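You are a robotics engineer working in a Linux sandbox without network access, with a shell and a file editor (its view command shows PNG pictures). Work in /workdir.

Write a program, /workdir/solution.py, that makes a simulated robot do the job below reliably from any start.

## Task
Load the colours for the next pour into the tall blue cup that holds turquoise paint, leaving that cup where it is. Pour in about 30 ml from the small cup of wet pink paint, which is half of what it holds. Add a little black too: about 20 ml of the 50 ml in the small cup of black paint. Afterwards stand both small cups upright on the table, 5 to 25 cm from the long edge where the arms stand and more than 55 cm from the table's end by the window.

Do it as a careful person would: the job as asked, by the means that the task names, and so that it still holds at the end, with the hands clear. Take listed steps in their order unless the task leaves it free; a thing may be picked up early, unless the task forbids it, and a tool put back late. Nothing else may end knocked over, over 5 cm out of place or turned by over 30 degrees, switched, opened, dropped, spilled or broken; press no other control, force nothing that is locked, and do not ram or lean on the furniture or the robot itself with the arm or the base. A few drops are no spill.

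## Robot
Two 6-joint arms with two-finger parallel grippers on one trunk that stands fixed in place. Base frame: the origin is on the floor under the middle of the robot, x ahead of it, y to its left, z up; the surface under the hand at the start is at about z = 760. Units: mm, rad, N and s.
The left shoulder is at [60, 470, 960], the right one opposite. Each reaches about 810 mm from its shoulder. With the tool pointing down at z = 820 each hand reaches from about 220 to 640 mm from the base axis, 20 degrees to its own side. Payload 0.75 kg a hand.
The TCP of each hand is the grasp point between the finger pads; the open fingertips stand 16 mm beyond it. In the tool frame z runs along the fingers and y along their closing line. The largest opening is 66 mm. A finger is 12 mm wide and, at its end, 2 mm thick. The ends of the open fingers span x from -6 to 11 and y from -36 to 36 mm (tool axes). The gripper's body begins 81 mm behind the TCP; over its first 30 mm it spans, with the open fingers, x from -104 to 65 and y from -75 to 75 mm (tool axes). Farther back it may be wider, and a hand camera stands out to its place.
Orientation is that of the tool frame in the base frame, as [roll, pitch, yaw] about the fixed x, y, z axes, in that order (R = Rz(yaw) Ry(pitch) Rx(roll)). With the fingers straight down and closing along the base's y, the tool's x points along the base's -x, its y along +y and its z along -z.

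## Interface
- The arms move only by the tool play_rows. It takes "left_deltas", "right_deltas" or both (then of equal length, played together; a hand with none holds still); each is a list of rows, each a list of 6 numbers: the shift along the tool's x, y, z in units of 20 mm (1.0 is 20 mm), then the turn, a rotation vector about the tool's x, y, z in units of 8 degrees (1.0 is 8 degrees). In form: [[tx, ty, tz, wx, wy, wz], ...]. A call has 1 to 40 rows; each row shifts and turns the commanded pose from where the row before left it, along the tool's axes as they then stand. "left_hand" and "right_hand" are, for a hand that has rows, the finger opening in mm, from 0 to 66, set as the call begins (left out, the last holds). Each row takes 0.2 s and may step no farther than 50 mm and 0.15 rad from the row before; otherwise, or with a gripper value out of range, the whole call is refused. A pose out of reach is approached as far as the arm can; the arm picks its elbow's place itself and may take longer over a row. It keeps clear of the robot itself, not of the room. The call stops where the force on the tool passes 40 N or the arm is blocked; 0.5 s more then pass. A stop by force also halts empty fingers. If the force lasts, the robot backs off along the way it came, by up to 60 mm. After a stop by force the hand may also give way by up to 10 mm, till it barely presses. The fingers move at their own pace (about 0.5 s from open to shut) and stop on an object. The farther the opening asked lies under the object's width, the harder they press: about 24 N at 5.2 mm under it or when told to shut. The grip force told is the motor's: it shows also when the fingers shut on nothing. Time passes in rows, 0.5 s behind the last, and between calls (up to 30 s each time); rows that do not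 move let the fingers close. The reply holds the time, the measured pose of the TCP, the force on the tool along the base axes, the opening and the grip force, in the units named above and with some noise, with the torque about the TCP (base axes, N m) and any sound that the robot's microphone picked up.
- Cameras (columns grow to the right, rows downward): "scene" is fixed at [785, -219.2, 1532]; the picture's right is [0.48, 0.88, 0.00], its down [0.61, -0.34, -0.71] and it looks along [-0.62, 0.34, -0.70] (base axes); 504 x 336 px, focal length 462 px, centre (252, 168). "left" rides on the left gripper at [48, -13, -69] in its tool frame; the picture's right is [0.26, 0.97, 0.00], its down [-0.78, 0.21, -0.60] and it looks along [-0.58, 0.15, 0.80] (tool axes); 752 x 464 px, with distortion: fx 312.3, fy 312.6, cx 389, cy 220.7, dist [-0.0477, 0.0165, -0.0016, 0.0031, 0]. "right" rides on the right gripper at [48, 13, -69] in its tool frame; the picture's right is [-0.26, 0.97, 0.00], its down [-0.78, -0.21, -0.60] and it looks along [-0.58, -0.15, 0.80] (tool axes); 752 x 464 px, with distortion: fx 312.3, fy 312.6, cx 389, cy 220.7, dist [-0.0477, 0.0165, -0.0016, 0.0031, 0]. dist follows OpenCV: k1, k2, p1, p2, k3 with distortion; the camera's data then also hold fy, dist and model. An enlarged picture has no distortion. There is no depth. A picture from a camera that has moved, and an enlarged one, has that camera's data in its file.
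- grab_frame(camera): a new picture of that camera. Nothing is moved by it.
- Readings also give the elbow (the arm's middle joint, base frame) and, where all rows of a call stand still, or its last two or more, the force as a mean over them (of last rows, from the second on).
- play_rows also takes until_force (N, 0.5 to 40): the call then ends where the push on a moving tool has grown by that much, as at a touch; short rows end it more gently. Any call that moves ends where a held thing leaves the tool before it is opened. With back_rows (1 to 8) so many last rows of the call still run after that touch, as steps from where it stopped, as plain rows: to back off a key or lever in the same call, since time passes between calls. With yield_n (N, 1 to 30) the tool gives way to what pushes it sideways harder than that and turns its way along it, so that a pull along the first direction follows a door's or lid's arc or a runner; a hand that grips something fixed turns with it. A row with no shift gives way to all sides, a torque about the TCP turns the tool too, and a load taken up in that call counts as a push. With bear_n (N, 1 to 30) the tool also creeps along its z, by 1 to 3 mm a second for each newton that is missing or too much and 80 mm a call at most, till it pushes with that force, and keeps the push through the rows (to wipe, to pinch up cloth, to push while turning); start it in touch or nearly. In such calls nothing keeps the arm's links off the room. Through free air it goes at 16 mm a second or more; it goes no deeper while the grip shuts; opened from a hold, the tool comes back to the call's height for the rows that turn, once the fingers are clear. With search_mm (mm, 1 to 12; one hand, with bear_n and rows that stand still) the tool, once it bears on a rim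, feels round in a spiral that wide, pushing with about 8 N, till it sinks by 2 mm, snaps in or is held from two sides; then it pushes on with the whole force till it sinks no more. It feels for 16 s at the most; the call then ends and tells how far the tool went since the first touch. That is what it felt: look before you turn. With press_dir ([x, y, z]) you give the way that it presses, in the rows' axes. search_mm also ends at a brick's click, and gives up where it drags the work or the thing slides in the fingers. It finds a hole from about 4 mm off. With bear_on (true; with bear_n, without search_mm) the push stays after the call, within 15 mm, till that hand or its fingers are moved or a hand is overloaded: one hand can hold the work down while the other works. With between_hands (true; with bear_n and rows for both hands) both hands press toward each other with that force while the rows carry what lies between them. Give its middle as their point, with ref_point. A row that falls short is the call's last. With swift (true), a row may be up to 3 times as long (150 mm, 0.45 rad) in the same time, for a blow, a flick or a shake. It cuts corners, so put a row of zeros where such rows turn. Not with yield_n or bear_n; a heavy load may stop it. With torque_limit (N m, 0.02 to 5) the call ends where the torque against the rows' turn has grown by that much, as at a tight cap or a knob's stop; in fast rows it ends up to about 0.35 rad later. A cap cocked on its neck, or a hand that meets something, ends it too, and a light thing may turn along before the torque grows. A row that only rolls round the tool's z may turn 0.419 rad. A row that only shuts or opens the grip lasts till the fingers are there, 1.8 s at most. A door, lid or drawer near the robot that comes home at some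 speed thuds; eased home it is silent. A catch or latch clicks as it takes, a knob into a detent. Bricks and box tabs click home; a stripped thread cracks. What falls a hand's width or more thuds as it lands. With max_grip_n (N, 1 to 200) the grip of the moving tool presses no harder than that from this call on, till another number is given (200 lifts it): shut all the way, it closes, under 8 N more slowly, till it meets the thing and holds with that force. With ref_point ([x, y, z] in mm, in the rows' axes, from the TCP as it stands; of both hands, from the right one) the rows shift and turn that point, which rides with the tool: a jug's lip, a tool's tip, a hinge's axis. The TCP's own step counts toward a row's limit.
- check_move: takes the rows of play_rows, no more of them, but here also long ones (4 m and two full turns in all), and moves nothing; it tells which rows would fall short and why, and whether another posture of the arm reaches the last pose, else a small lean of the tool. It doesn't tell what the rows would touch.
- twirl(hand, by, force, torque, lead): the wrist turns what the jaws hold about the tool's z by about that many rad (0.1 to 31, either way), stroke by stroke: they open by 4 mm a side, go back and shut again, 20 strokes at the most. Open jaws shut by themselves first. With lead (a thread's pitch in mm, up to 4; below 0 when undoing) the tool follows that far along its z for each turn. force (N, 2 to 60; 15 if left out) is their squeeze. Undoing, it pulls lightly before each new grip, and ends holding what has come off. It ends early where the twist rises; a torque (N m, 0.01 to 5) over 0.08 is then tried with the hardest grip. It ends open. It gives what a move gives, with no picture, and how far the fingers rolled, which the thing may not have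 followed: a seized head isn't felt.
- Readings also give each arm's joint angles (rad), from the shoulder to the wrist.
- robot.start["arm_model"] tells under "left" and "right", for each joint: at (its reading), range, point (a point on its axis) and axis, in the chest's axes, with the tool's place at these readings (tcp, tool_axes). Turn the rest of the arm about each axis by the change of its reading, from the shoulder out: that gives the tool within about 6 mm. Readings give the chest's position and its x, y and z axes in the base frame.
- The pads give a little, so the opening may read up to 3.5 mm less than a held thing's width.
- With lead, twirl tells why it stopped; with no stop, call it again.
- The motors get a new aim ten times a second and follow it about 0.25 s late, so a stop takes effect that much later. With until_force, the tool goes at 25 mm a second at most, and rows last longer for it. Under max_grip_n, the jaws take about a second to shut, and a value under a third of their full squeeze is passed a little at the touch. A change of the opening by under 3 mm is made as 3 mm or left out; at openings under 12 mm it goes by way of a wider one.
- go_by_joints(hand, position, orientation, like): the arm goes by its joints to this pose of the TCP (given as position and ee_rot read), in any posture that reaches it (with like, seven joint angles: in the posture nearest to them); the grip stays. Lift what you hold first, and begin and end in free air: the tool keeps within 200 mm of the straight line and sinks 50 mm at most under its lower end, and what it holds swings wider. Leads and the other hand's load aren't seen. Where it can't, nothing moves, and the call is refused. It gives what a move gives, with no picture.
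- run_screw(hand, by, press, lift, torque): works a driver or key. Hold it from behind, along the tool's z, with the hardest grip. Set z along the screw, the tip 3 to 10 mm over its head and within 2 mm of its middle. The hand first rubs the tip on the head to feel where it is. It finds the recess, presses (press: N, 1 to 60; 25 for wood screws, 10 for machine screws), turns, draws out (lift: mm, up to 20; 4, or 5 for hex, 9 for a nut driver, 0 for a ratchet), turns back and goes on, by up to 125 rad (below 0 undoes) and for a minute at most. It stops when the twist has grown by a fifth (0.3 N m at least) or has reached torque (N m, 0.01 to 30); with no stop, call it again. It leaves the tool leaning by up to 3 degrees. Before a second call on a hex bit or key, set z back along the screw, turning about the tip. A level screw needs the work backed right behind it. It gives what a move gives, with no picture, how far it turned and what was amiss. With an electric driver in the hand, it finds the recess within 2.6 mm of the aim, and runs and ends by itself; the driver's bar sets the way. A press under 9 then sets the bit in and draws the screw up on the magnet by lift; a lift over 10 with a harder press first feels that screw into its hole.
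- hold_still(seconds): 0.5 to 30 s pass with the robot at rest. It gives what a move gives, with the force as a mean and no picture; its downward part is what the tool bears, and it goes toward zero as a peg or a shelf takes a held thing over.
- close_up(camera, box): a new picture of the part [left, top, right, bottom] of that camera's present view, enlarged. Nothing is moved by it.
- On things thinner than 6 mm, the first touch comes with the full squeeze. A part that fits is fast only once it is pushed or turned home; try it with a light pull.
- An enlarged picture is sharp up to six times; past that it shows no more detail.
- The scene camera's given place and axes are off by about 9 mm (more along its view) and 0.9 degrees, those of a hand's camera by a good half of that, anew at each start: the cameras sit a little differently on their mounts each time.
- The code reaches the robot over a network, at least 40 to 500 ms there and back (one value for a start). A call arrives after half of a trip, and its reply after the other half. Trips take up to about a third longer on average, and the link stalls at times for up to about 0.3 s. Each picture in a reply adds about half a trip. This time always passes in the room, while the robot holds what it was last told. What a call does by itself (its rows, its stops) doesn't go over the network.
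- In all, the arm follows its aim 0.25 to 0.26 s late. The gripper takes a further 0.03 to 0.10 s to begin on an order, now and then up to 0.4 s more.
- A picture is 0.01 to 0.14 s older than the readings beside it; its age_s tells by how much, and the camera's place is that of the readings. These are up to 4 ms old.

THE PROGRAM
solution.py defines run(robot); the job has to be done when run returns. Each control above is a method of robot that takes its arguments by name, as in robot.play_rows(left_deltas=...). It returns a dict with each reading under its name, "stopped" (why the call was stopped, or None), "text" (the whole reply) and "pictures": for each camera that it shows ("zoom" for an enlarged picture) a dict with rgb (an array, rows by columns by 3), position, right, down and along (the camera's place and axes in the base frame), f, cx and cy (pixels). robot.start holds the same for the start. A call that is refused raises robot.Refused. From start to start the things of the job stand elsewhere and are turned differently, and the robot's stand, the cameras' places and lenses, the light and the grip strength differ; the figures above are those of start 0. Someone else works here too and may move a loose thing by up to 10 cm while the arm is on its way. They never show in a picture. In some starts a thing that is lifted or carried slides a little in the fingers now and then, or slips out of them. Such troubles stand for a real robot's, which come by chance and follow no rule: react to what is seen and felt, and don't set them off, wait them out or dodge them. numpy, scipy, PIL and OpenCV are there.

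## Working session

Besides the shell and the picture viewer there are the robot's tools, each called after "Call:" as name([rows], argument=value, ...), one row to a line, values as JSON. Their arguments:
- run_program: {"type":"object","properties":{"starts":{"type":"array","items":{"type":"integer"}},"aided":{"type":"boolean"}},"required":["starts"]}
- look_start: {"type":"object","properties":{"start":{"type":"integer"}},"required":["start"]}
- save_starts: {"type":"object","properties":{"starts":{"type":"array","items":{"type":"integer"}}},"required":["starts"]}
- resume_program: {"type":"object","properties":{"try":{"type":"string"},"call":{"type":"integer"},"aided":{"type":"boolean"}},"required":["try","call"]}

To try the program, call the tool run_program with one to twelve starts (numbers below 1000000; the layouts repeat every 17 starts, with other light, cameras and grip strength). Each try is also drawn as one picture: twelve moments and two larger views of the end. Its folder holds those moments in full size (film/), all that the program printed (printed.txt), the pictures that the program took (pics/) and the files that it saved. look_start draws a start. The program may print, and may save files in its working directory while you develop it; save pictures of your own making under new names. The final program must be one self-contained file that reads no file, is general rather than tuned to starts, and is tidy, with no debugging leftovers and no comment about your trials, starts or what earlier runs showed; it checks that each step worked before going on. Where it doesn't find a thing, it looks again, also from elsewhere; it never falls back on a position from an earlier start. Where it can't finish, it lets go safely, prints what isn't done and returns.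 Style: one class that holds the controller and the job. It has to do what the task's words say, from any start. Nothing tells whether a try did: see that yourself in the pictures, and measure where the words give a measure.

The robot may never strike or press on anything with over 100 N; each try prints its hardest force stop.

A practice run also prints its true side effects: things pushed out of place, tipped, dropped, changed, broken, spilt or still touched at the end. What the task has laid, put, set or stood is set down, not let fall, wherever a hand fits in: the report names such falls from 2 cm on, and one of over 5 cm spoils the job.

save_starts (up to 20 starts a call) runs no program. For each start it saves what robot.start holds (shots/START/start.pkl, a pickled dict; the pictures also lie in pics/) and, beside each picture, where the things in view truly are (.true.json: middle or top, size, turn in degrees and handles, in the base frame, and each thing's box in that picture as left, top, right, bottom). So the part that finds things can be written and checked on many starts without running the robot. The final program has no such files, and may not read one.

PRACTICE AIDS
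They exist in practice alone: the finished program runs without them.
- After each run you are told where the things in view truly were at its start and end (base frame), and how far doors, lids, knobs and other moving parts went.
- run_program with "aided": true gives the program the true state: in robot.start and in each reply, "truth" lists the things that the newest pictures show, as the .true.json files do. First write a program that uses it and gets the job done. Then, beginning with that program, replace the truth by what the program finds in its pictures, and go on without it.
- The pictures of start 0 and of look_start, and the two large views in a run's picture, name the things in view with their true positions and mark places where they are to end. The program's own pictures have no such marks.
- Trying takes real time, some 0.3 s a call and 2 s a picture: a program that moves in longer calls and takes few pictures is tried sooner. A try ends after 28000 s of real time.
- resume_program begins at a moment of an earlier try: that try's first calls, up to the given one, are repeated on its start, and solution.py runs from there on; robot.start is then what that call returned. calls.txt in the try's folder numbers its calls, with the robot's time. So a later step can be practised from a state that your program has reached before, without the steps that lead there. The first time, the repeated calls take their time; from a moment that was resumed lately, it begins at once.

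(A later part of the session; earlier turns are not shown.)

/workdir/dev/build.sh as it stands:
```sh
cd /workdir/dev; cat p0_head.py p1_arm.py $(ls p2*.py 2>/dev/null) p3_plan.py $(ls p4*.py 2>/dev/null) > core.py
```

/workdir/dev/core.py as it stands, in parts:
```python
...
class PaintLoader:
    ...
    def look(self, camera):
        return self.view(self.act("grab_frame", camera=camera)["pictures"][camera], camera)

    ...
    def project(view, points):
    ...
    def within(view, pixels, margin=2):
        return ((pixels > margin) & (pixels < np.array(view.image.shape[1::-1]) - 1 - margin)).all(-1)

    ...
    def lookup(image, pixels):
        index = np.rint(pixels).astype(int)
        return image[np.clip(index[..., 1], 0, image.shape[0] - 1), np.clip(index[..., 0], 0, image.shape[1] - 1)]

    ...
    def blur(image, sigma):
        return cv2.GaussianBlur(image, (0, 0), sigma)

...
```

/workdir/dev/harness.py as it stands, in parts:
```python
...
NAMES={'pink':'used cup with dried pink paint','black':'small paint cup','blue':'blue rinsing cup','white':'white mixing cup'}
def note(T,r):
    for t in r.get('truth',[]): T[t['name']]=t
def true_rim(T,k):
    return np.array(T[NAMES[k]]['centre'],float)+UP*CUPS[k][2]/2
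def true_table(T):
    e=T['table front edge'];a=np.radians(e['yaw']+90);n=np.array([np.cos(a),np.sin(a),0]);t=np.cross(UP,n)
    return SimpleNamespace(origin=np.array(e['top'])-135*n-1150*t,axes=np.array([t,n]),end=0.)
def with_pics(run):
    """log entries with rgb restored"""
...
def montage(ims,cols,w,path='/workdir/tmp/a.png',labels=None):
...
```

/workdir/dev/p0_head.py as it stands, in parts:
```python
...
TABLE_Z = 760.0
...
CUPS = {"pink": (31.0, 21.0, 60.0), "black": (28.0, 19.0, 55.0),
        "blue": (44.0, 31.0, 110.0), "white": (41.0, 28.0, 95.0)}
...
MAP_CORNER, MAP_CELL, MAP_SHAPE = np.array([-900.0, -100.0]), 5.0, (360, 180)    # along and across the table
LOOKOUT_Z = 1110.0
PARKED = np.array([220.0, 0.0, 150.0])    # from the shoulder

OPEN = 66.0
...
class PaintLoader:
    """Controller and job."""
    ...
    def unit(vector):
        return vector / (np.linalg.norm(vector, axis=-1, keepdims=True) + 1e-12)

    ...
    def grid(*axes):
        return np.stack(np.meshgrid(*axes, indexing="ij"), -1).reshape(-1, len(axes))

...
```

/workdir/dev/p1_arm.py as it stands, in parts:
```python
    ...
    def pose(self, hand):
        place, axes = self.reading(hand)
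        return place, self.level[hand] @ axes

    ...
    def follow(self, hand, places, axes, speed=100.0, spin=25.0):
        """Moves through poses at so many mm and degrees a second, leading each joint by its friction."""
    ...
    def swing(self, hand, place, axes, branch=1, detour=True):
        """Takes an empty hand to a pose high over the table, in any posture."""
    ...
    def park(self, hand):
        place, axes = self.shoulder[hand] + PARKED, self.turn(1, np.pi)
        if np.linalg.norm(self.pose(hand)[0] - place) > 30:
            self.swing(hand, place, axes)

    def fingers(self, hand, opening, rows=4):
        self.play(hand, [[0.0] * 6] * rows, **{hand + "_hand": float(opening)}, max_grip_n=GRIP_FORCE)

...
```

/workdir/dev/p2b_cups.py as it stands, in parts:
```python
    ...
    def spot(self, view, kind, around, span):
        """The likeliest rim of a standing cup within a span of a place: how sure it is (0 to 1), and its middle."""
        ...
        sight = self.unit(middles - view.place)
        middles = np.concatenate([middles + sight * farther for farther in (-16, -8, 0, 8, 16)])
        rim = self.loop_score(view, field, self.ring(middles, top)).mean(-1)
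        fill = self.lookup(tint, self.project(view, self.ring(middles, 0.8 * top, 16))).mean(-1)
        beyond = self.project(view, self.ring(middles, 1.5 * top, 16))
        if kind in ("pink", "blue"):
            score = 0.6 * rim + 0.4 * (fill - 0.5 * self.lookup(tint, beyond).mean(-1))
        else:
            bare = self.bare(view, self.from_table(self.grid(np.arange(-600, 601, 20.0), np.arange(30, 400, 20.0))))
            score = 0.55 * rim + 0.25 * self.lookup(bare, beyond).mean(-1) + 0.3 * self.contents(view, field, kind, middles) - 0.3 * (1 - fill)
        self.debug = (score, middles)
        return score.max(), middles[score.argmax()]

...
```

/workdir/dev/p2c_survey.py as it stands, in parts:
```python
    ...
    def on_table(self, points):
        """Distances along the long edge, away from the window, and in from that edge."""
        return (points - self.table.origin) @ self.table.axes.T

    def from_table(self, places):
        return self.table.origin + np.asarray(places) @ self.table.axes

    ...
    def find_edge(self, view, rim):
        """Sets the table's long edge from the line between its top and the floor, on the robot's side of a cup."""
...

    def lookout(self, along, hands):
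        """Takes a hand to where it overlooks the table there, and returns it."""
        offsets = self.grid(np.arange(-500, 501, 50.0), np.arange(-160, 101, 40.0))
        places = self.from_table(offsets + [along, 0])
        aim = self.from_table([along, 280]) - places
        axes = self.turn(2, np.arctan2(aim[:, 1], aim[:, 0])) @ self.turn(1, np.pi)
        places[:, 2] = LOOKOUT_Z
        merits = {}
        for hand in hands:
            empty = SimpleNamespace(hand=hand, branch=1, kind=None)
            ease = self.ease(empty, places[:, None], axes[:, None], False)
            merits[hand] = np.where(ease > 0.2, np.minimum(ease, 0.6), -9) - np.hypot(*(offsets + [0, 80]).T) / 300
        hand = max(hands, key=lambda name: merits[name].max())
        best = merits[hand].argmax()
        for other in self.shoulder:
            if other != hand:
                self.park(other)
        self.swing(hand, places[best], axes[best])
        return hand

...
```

View /workdir/tmp/a.png

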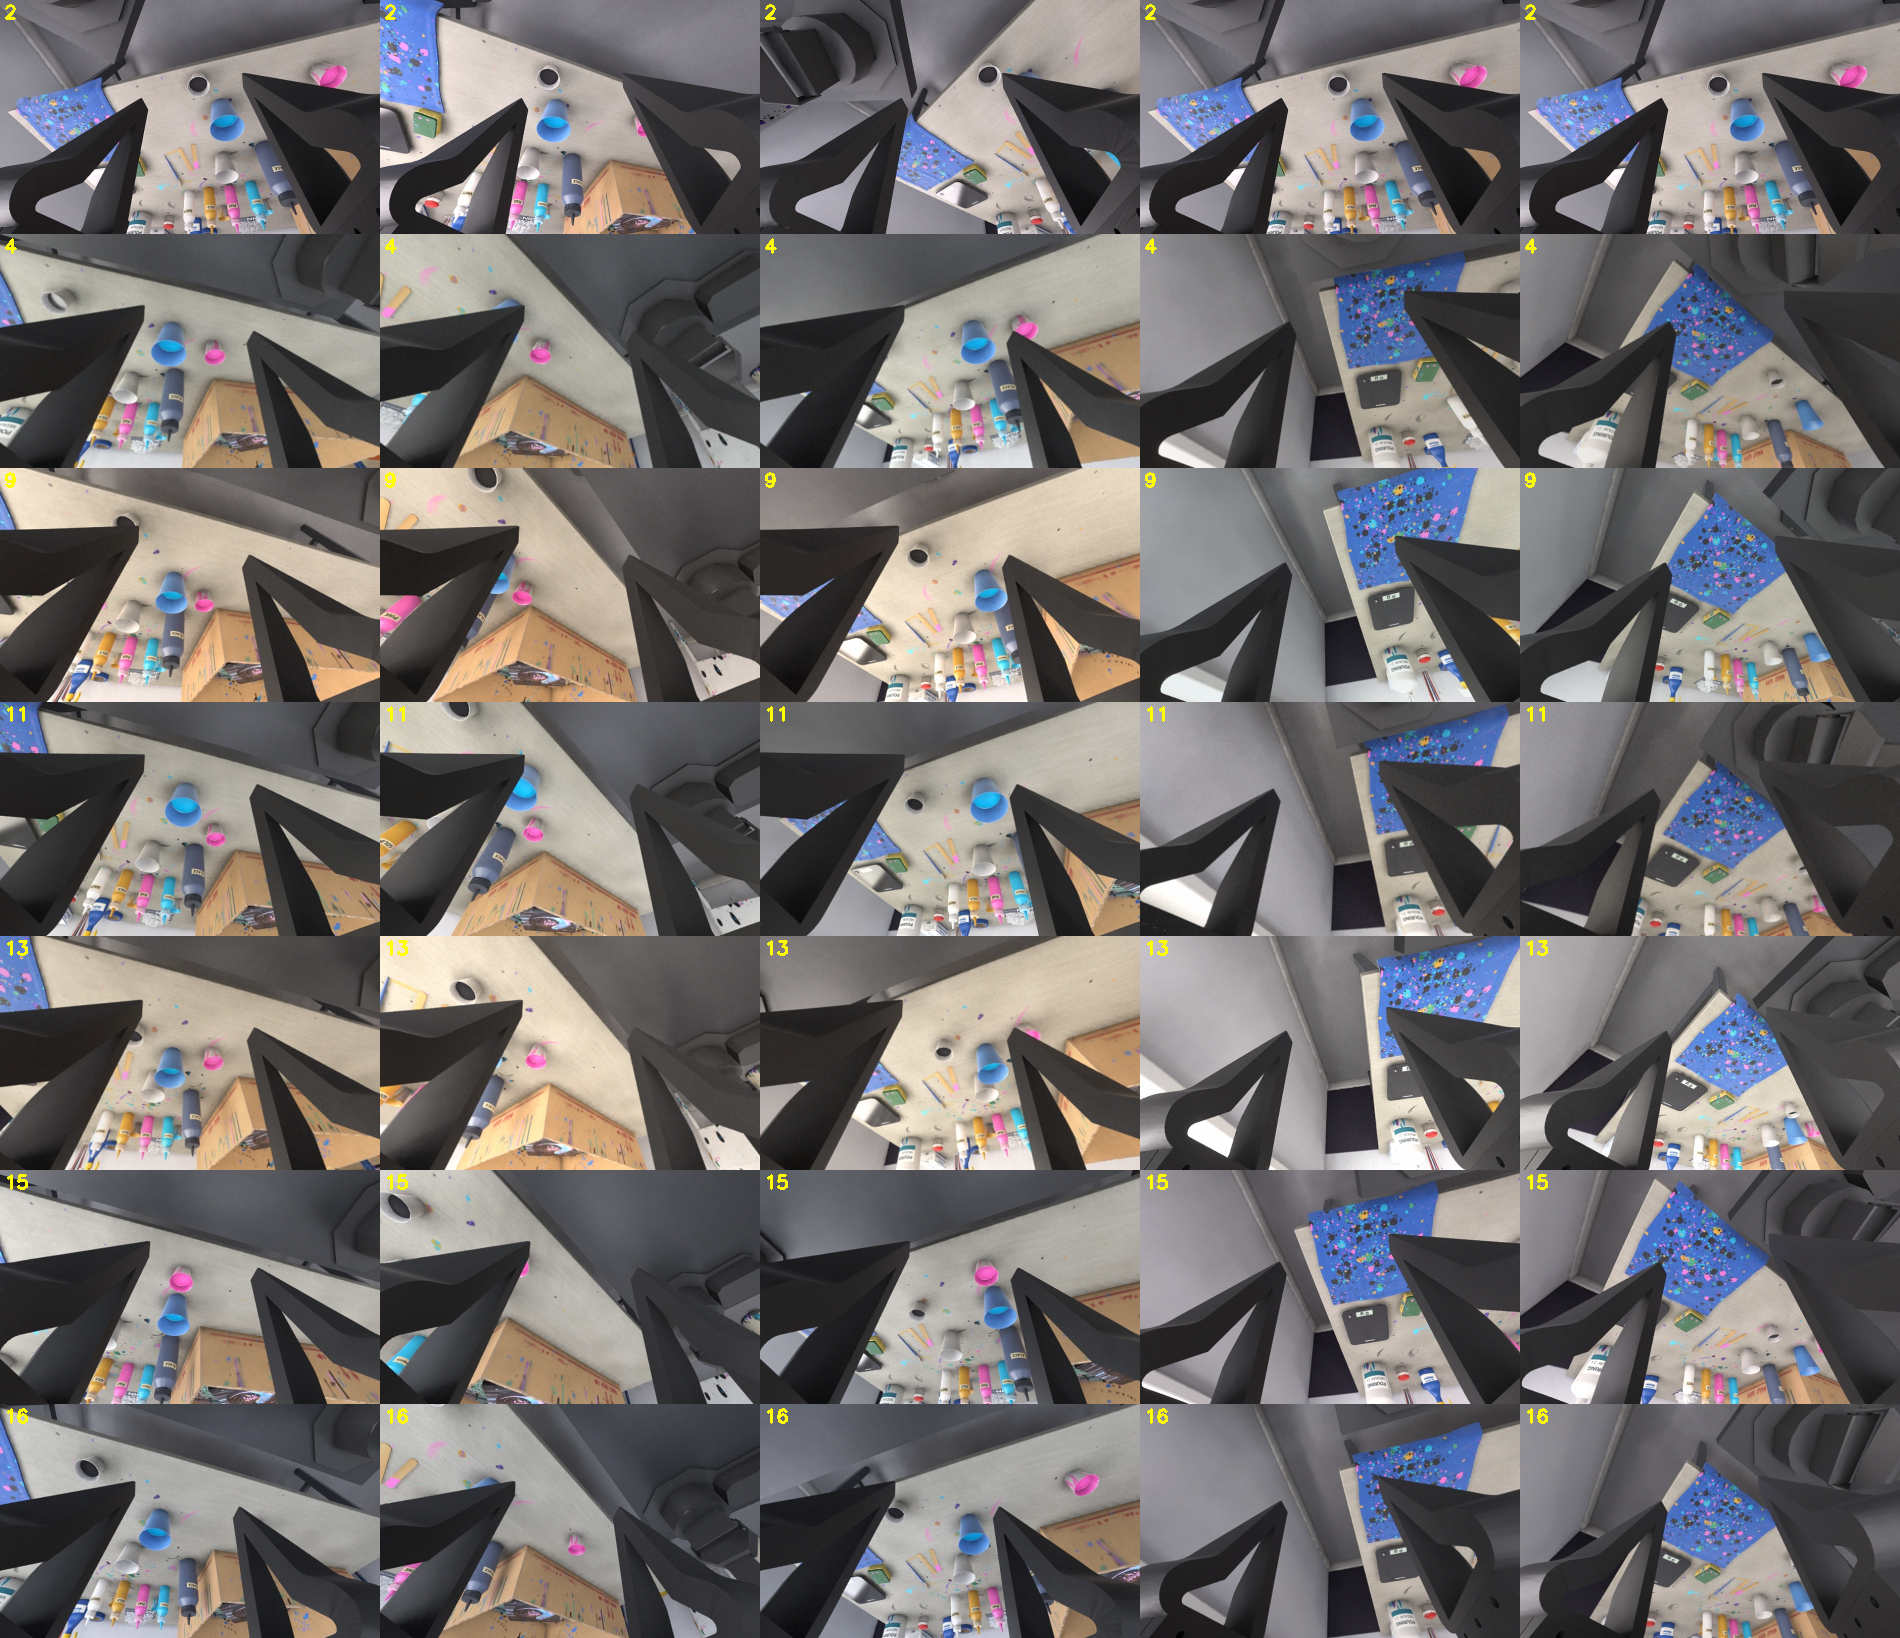

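```bash
cd /workdir; python - <<'E'
p=open('dev/p2b_cups.py').read()
p=p.replace('''        self.debug = (score, middles)
        return score.max(), middles[score.argmax()]''','''        sight = middles[score.argmax()] - view.place
        return score.max(), view.place + sight * (around[2] - view.place[2]) / sight[2]''')
open('dev/p2b_cups.py','w').write(p)
p=open('dev/p2c_survey.py').read()
i=p.index('    def lookout(self');p=p[:i]
p+='''    def lookout(self, along, hands, angles):
        """Pictures from high over the table's edge, with the hand turned by these angles, as its fingers hide much."""
        offsets = self.grid(np.arange(-500, 501, 50.0), np.arange(-160, 101, 40.0))
        places = self.from_table(offsets + [along, 0])
        aim = self.from_table([along, 280]) - places
        axes = self.turn(2, np.arctan2(aim[:, 1], aim[:, 0])) @ self.turn(1, np.pi)
        places[:, 2] = LOOKOUT_Z
        options = []
        for hand in hands:
            ease = self.ease(SimpleNamespace(hand=hand, branch=1, kind=None), places[:, None], axes[:, None], False)
            merit = np.minimum(ease, 0.6) - np.hypot(*(offsets + [0, 80]).T) / 300
            options += [(merit[i], hand, i) for i in np.flatnonzero((ease > 0.2) & (places[:, 0] > 40))]
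        for _, hand, i in sorted(options, reverse=True)[:40:8]:
            try:
                self.make_way(hand)
                self.swing(hand, places[i], axes[i])
                return self.align(self.pan(hand, angles))
            except self.Trouble as trouble:
                print(f"Looking from another place, as {trouble}.")
        return []

    def pan(self, hand, angles):
        place, axes = self.pose(hand)
        views = []
        for angle in angles:
            if angle:
                self.follow(hand, place, self.turn(2, angle) @ axes, spin=40.0)
            views.append(self.look(hand))
        return views

    def align(self, views):
        """Turns a hand's pictures so that the cups known already lie where they show them."""
        seen, known = list(0.03 * np.eye(3)), list(0.03 * np.eye(3))
        for view, kind in itertools.product(views, set(self.rims) - {"white"}):
            sight = self.rims[kind] - view.place
            sure, rim = self.spot(view, kind, self.rims[kind], 0.13 * (sight @ sight) / abs(sight[2]))
            if sure > SURE:
                seen.append(self.unit(rim - view.place))
                known.append(self.unit(sight))
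        turn = Rotation.align_vectors(known, seen)[0]
        for view in views if turn.magnitude() < 0.16 else []:
            view.axes = view.axes @ turn.as_matrix().T
        return views

    def find_cups(self, views, kinds):
        """Notes those of the cups that some picture shows clearly."""
        for kind in kinds:
            around = np.array([450.0, 0.0, TABLE_Z + CUPS[kind][2]])
            sure, rim = max((self.spot(view, kind, around, 850) for view in views), key=lambda s: s[0], default=(0, 0))
            if sure > SURE - 0.1 * (kind == "white"):
                self.rims[kind] = rim

    def front_strip(self):
        return self.from_table(self.grid(np.arange(-900, 601, 20.0), np.arange(30, 400, 20.0)))

    def find_end(self, view):
        """Sets the table's end by the window: the last line toward it with table top on its near side only."""
        bare = self.bare(view, self.front_strip())
        alongs, inwards = np.arange(-1500, -100, 3.0), np.arange(20, 700, 10.0)
        best = (0.0, None)
        for skew in np.arange(-0.1, 0.101, 0.01):
            places = self.grid(alongs, inwards)
            places[:, 0] += skew * (places[:, 1] - 150)
            pixels = self.project(view, self.from_table(places)).reshape(len(alongs), -1, 2)
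            seen = self.within(view, pixels)
            top = self.lookup(bare, pixels) * seen
            length = 10 * (np.maximum(np.minimum(top[7:], top[5:-2]) - np.maximum(top[2:-5], top[:-7]), 0) * seen[:-7]).sum(1)
            beyond = np.array([top[max(i - 70, 0):i + 1].mean() for i in range(len(length))])
            length = np.convolve(length * np.clip(1 - 4 * beyond, 0, 1), np.ones(3) / 3, "same")
            best = max(best, (length.max(), alongs[length.argmax()] + 10.5), key=lambda b: b[0])
        if best[0] > 200:
            self.table.end = best[1]
        return best

    def map_clutter(self, views):
        """Takes for tall whatever no picture shows as table top, cloth or cup, if it is broader than a stir stick."""
        places = MAP_CORNER + MAP_CELL * self.grid(*map(np.arange, MAP_SHAPE))
        points = self.from_table(places)
        flat, hidden = places[:, 1] < 30, np.zeros(len(places), bool)
        for view in views:
            pixels, sight = self.project(view, points), view.place - points
            colours = self.blur(view.image, 0.8)
            cloth = ((colours[..., 2] > 1.75 * colours[..., 0]) & (colours[..., 2] > 1.4 * colours[..., 1]))
            seen = self.within(view, pixels) & (self.unit(sight)[:, 2] > 0.42)
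            flat |= seen & self.lookup((self.bare(view, self.front_strip()) > 0.5) | cloth, pixels)
            for kind, rim in self.rims.items():
                for height in np.linspace(0, CUPS[kind][2], 5):
                    passing = points + sight * height / sight[:, 2:]
                    hidden |= seen & (np.hypot(*(passing - rim)[:, :2].T) < CUPS[kind][0] + 8)
        flat, hidden = flat.reshape(MAP_SHAPE), hidden.reshape(MAP_SHAPE)
        disc = cv2.getStructuringElement(cv2.MORPH_ELLIPSE, (9, 9))
        tall = cv2.morphologyEx((~flat & ~hidden).astype(np.uint8), cv2.MORPH_OPEN, disc)
        tall |= cv2.dilate(tall, disc, iterations=2) & hidden & ~flat
        self.clutter = MAP_CELL * cv2.distanceTransform(1 - tall, cv2.DIST_L2, 5)
        self.debug = flat, hidden, tall

'''
open('dev/p2c_survey.py','w').write(p)
p=open('dev/p2b_cups.py').read()
p=p.replace("self.from_table(self.grid(np.arange(-600, 601, 20.0), np.arange(30, 400, 20.0)))","self.front_strip()")
open('dev/p2b_cups.py','w').write(p)
a=open('dev/p1_arm.py').read()
a=a.replace('''    def fingers(''','''    def make_way(self, hand):
        for other in set(self.shoulder) - {hand}:
            self.park(other)

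    def fingers(''')
open('dev/p1_arm.py','w').write(a)
h=open('dev/p0_head.py').read()
h=h.replace('LOOKOUT_Z = 1110.0\n','LOOKOUT_Z = 1110.0\nSURE = 0.75                                # of a cup in a picture\n')
open('dev/p0_head.py','w').write(h)
E
sh dev/build.sh; cat > tmp/t9.py <<'E'
import sys,time;sys.path.insert(0,'dev')
from harness import *
np.set_printoptions(precision=0,suppress=True,linewidth=200);ims=[];lab=[]
for i in (2,4,5,6,9,10,11,12,13,14,15,16):
    L=with_pics(f'/workdir/runs/009_start{i}');s=L[0][3];j=PaintLoader(SimpleNamespace(start=s));T={};V=[];t=time.time()
    for n,nm,kw,d in L:
        j.state.update(d);note(T,d)
        if n and 'pictures' in d: V.append(j.view(d['pictures'][kw['camera']],kw['camera']))
    sc=j.view(s['pictures']['scene'],'scene');j.find_cups([sc],('blue','pink'));j.find_edge(sc,j.rims['blue'])
    A=[v.axes.copy() for v in V]
    j.align(V[:3]);j.find_cups([sc]+V[:3],('white','black'))
    ang=lambda k:np.degrees(Rotation.from_matrix(V[k].axes.T@A[k]).as_rotvec())
    o=f'{i} {ang(0)} '+' '.join(f'{k} {j.rims[k]-true_rim(T,k) if NAMES[k] in T else j.rims[k]}' for k in j.rims)
    if 'table front edge' not in T: T['table front edge']={'top':[405,350,760],'yaw':-90}
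    tt=true_table(T);te=((true_rim(T,'blue')-tt.origin)@tt.axes[0])
    if len(V)>3:
        raw=j.find_end(V[3]);j.align(V[3:]);al=j.find_end(V[3]);o+=f' | {ang(3)} end raw {raw[0]:.0f} {raw[1]+te:.0f} aligned {al[0]:.0f} {al[1]+te:.0f}'
    e=j.find_end(V[2]);o+=f' far {e[0]:.0f} {(e[1] or 0)+te:.0f}'
    j.map_clutter([sc]+V);f,h,tl=j.debug;im=np.dstack([h*120,f*160,tl*255]).astype(np.uint8).transpose(1,0,2)[::-1].copy()
    for k,tv in T.items():
        if 'centre' in tv and ('cup' in k or k=='black paint bottle'):
            u=(j.on_table(np.array(tv['centre'])+j.rims['blue']-true_rim(T,'blue'))-MAP_CORNER)/MAP_CELL;cv2.circle(im,(int(u[0]),180-int(u[1])),int(tv['size'][0]/10),(255,255,255),1)
    ims.append(im);lab.append(i);print(o,'%.1fs'%(time.time()-t))
montage(ims,3,620,labels=lab)
E
python tmp/t9.py
```

```text
2 [ 2.  1. -1.] blue [ -7. -15.  -0.] pink [ -9. -14.   0.] white [ 617. -799.  855.] black [ -1. -12.  -0.] far 460 2 3.5s
4 [ 2. -0.  1.] blue [-12.  28.   0.] pink [-13.  29.   0.] white [589. 119. 855.] black [-4. 21. -0.] | [ 2. -1.  4.] end raw 580 -32 aligned 589 2 far 221 80 5.7s
5 [ 0. -2.  3.] blue [31.  4.  0.] pink [29.  2.  0.] white [702.  37. 855.] black [20.  2. -0.] | [-0.  0.  0.] end raw 577 14 aligned 575 14 far 95 -0 6.5s
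6 [ 0. -0.  4.] blue [-4.  4.  0.] pink [-3.  5. -0.] white [ 695. -105.  855.] black [-2. -1. -0.] | [-1.  1.  4.] end raw 572 6 aligned 527 18 far 6 -498 6.4s
9 [-1. -2. -0.] blue [  4. -14.   0.] pink [  4. -11.   0.] white [671. -75. 855.] black [  3. -16.  -0.] | [0. 0. 0.] end raw 624 34 aligned 624 34 far 255 -48 5.6s
10 [-0.  1.  3.] blue [13. 18.  0.] pink [13. 16.  0.] white [685.  68. 855.] black [19. 15. -0.] | [0. 0. 0.] end raw 570 -18 aligned 570 -18 far 223 34 6.3s
11 [-4. -2.  1.] blue [ 15. -12.   0.] pink [ 14. -15.   0.] white [ 44. -15.  -0.] black [ 24. -21.  -0.] | [0. 0. 0.] end raw 549 32 aligned 549 32 far 266 -76 6.4s
12 [3. 1. 3.] blue [-9.  7.  0.] pink [-10.  11.   0.] black [-8. 14. -1.] | [0. 0. 0.] end raw 555 -0 aligned 555 -0 far 176 38 6.2s
13 [ 0. -3. -0.] blue [ 17. -11.   0.] pink [ 14. -11.   0.] white [17. -7. -0.] black [ 10. -16.  -0.] | [ 0. -2.  2.] end raw 584 16 aligned 518 28 far 186 -42 6.7s
14 [0. 2. 1.] blue [ -2. -13.   0.] pink [-6. -9.  0.] white [ 695. -122.  855.] black [ -1. -10.  -0.] | [ 1. -1. -1.] end raw 579 34 aligned 565 34 far 390 -20 5.9s
15 [-3.  3. -1.] blue [ 5. -2.  0.] pink [ 5. -2.  0.] white [10. -2. -0.] black [ 6. -4. -0.] | [ 0. -1.  0.] end raw 582 8 aligned 573 10 far 143 4 6.2s
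16 [3. 0. 4.] blue [-8.  2.  0.] pink [-10.   1.   0.] white [634.  44. 855.] black [-2.  3. -0.] | [0. 0. 0.] end raw 558 -2 aligned 558 -2 far 208 40 6.4s
```

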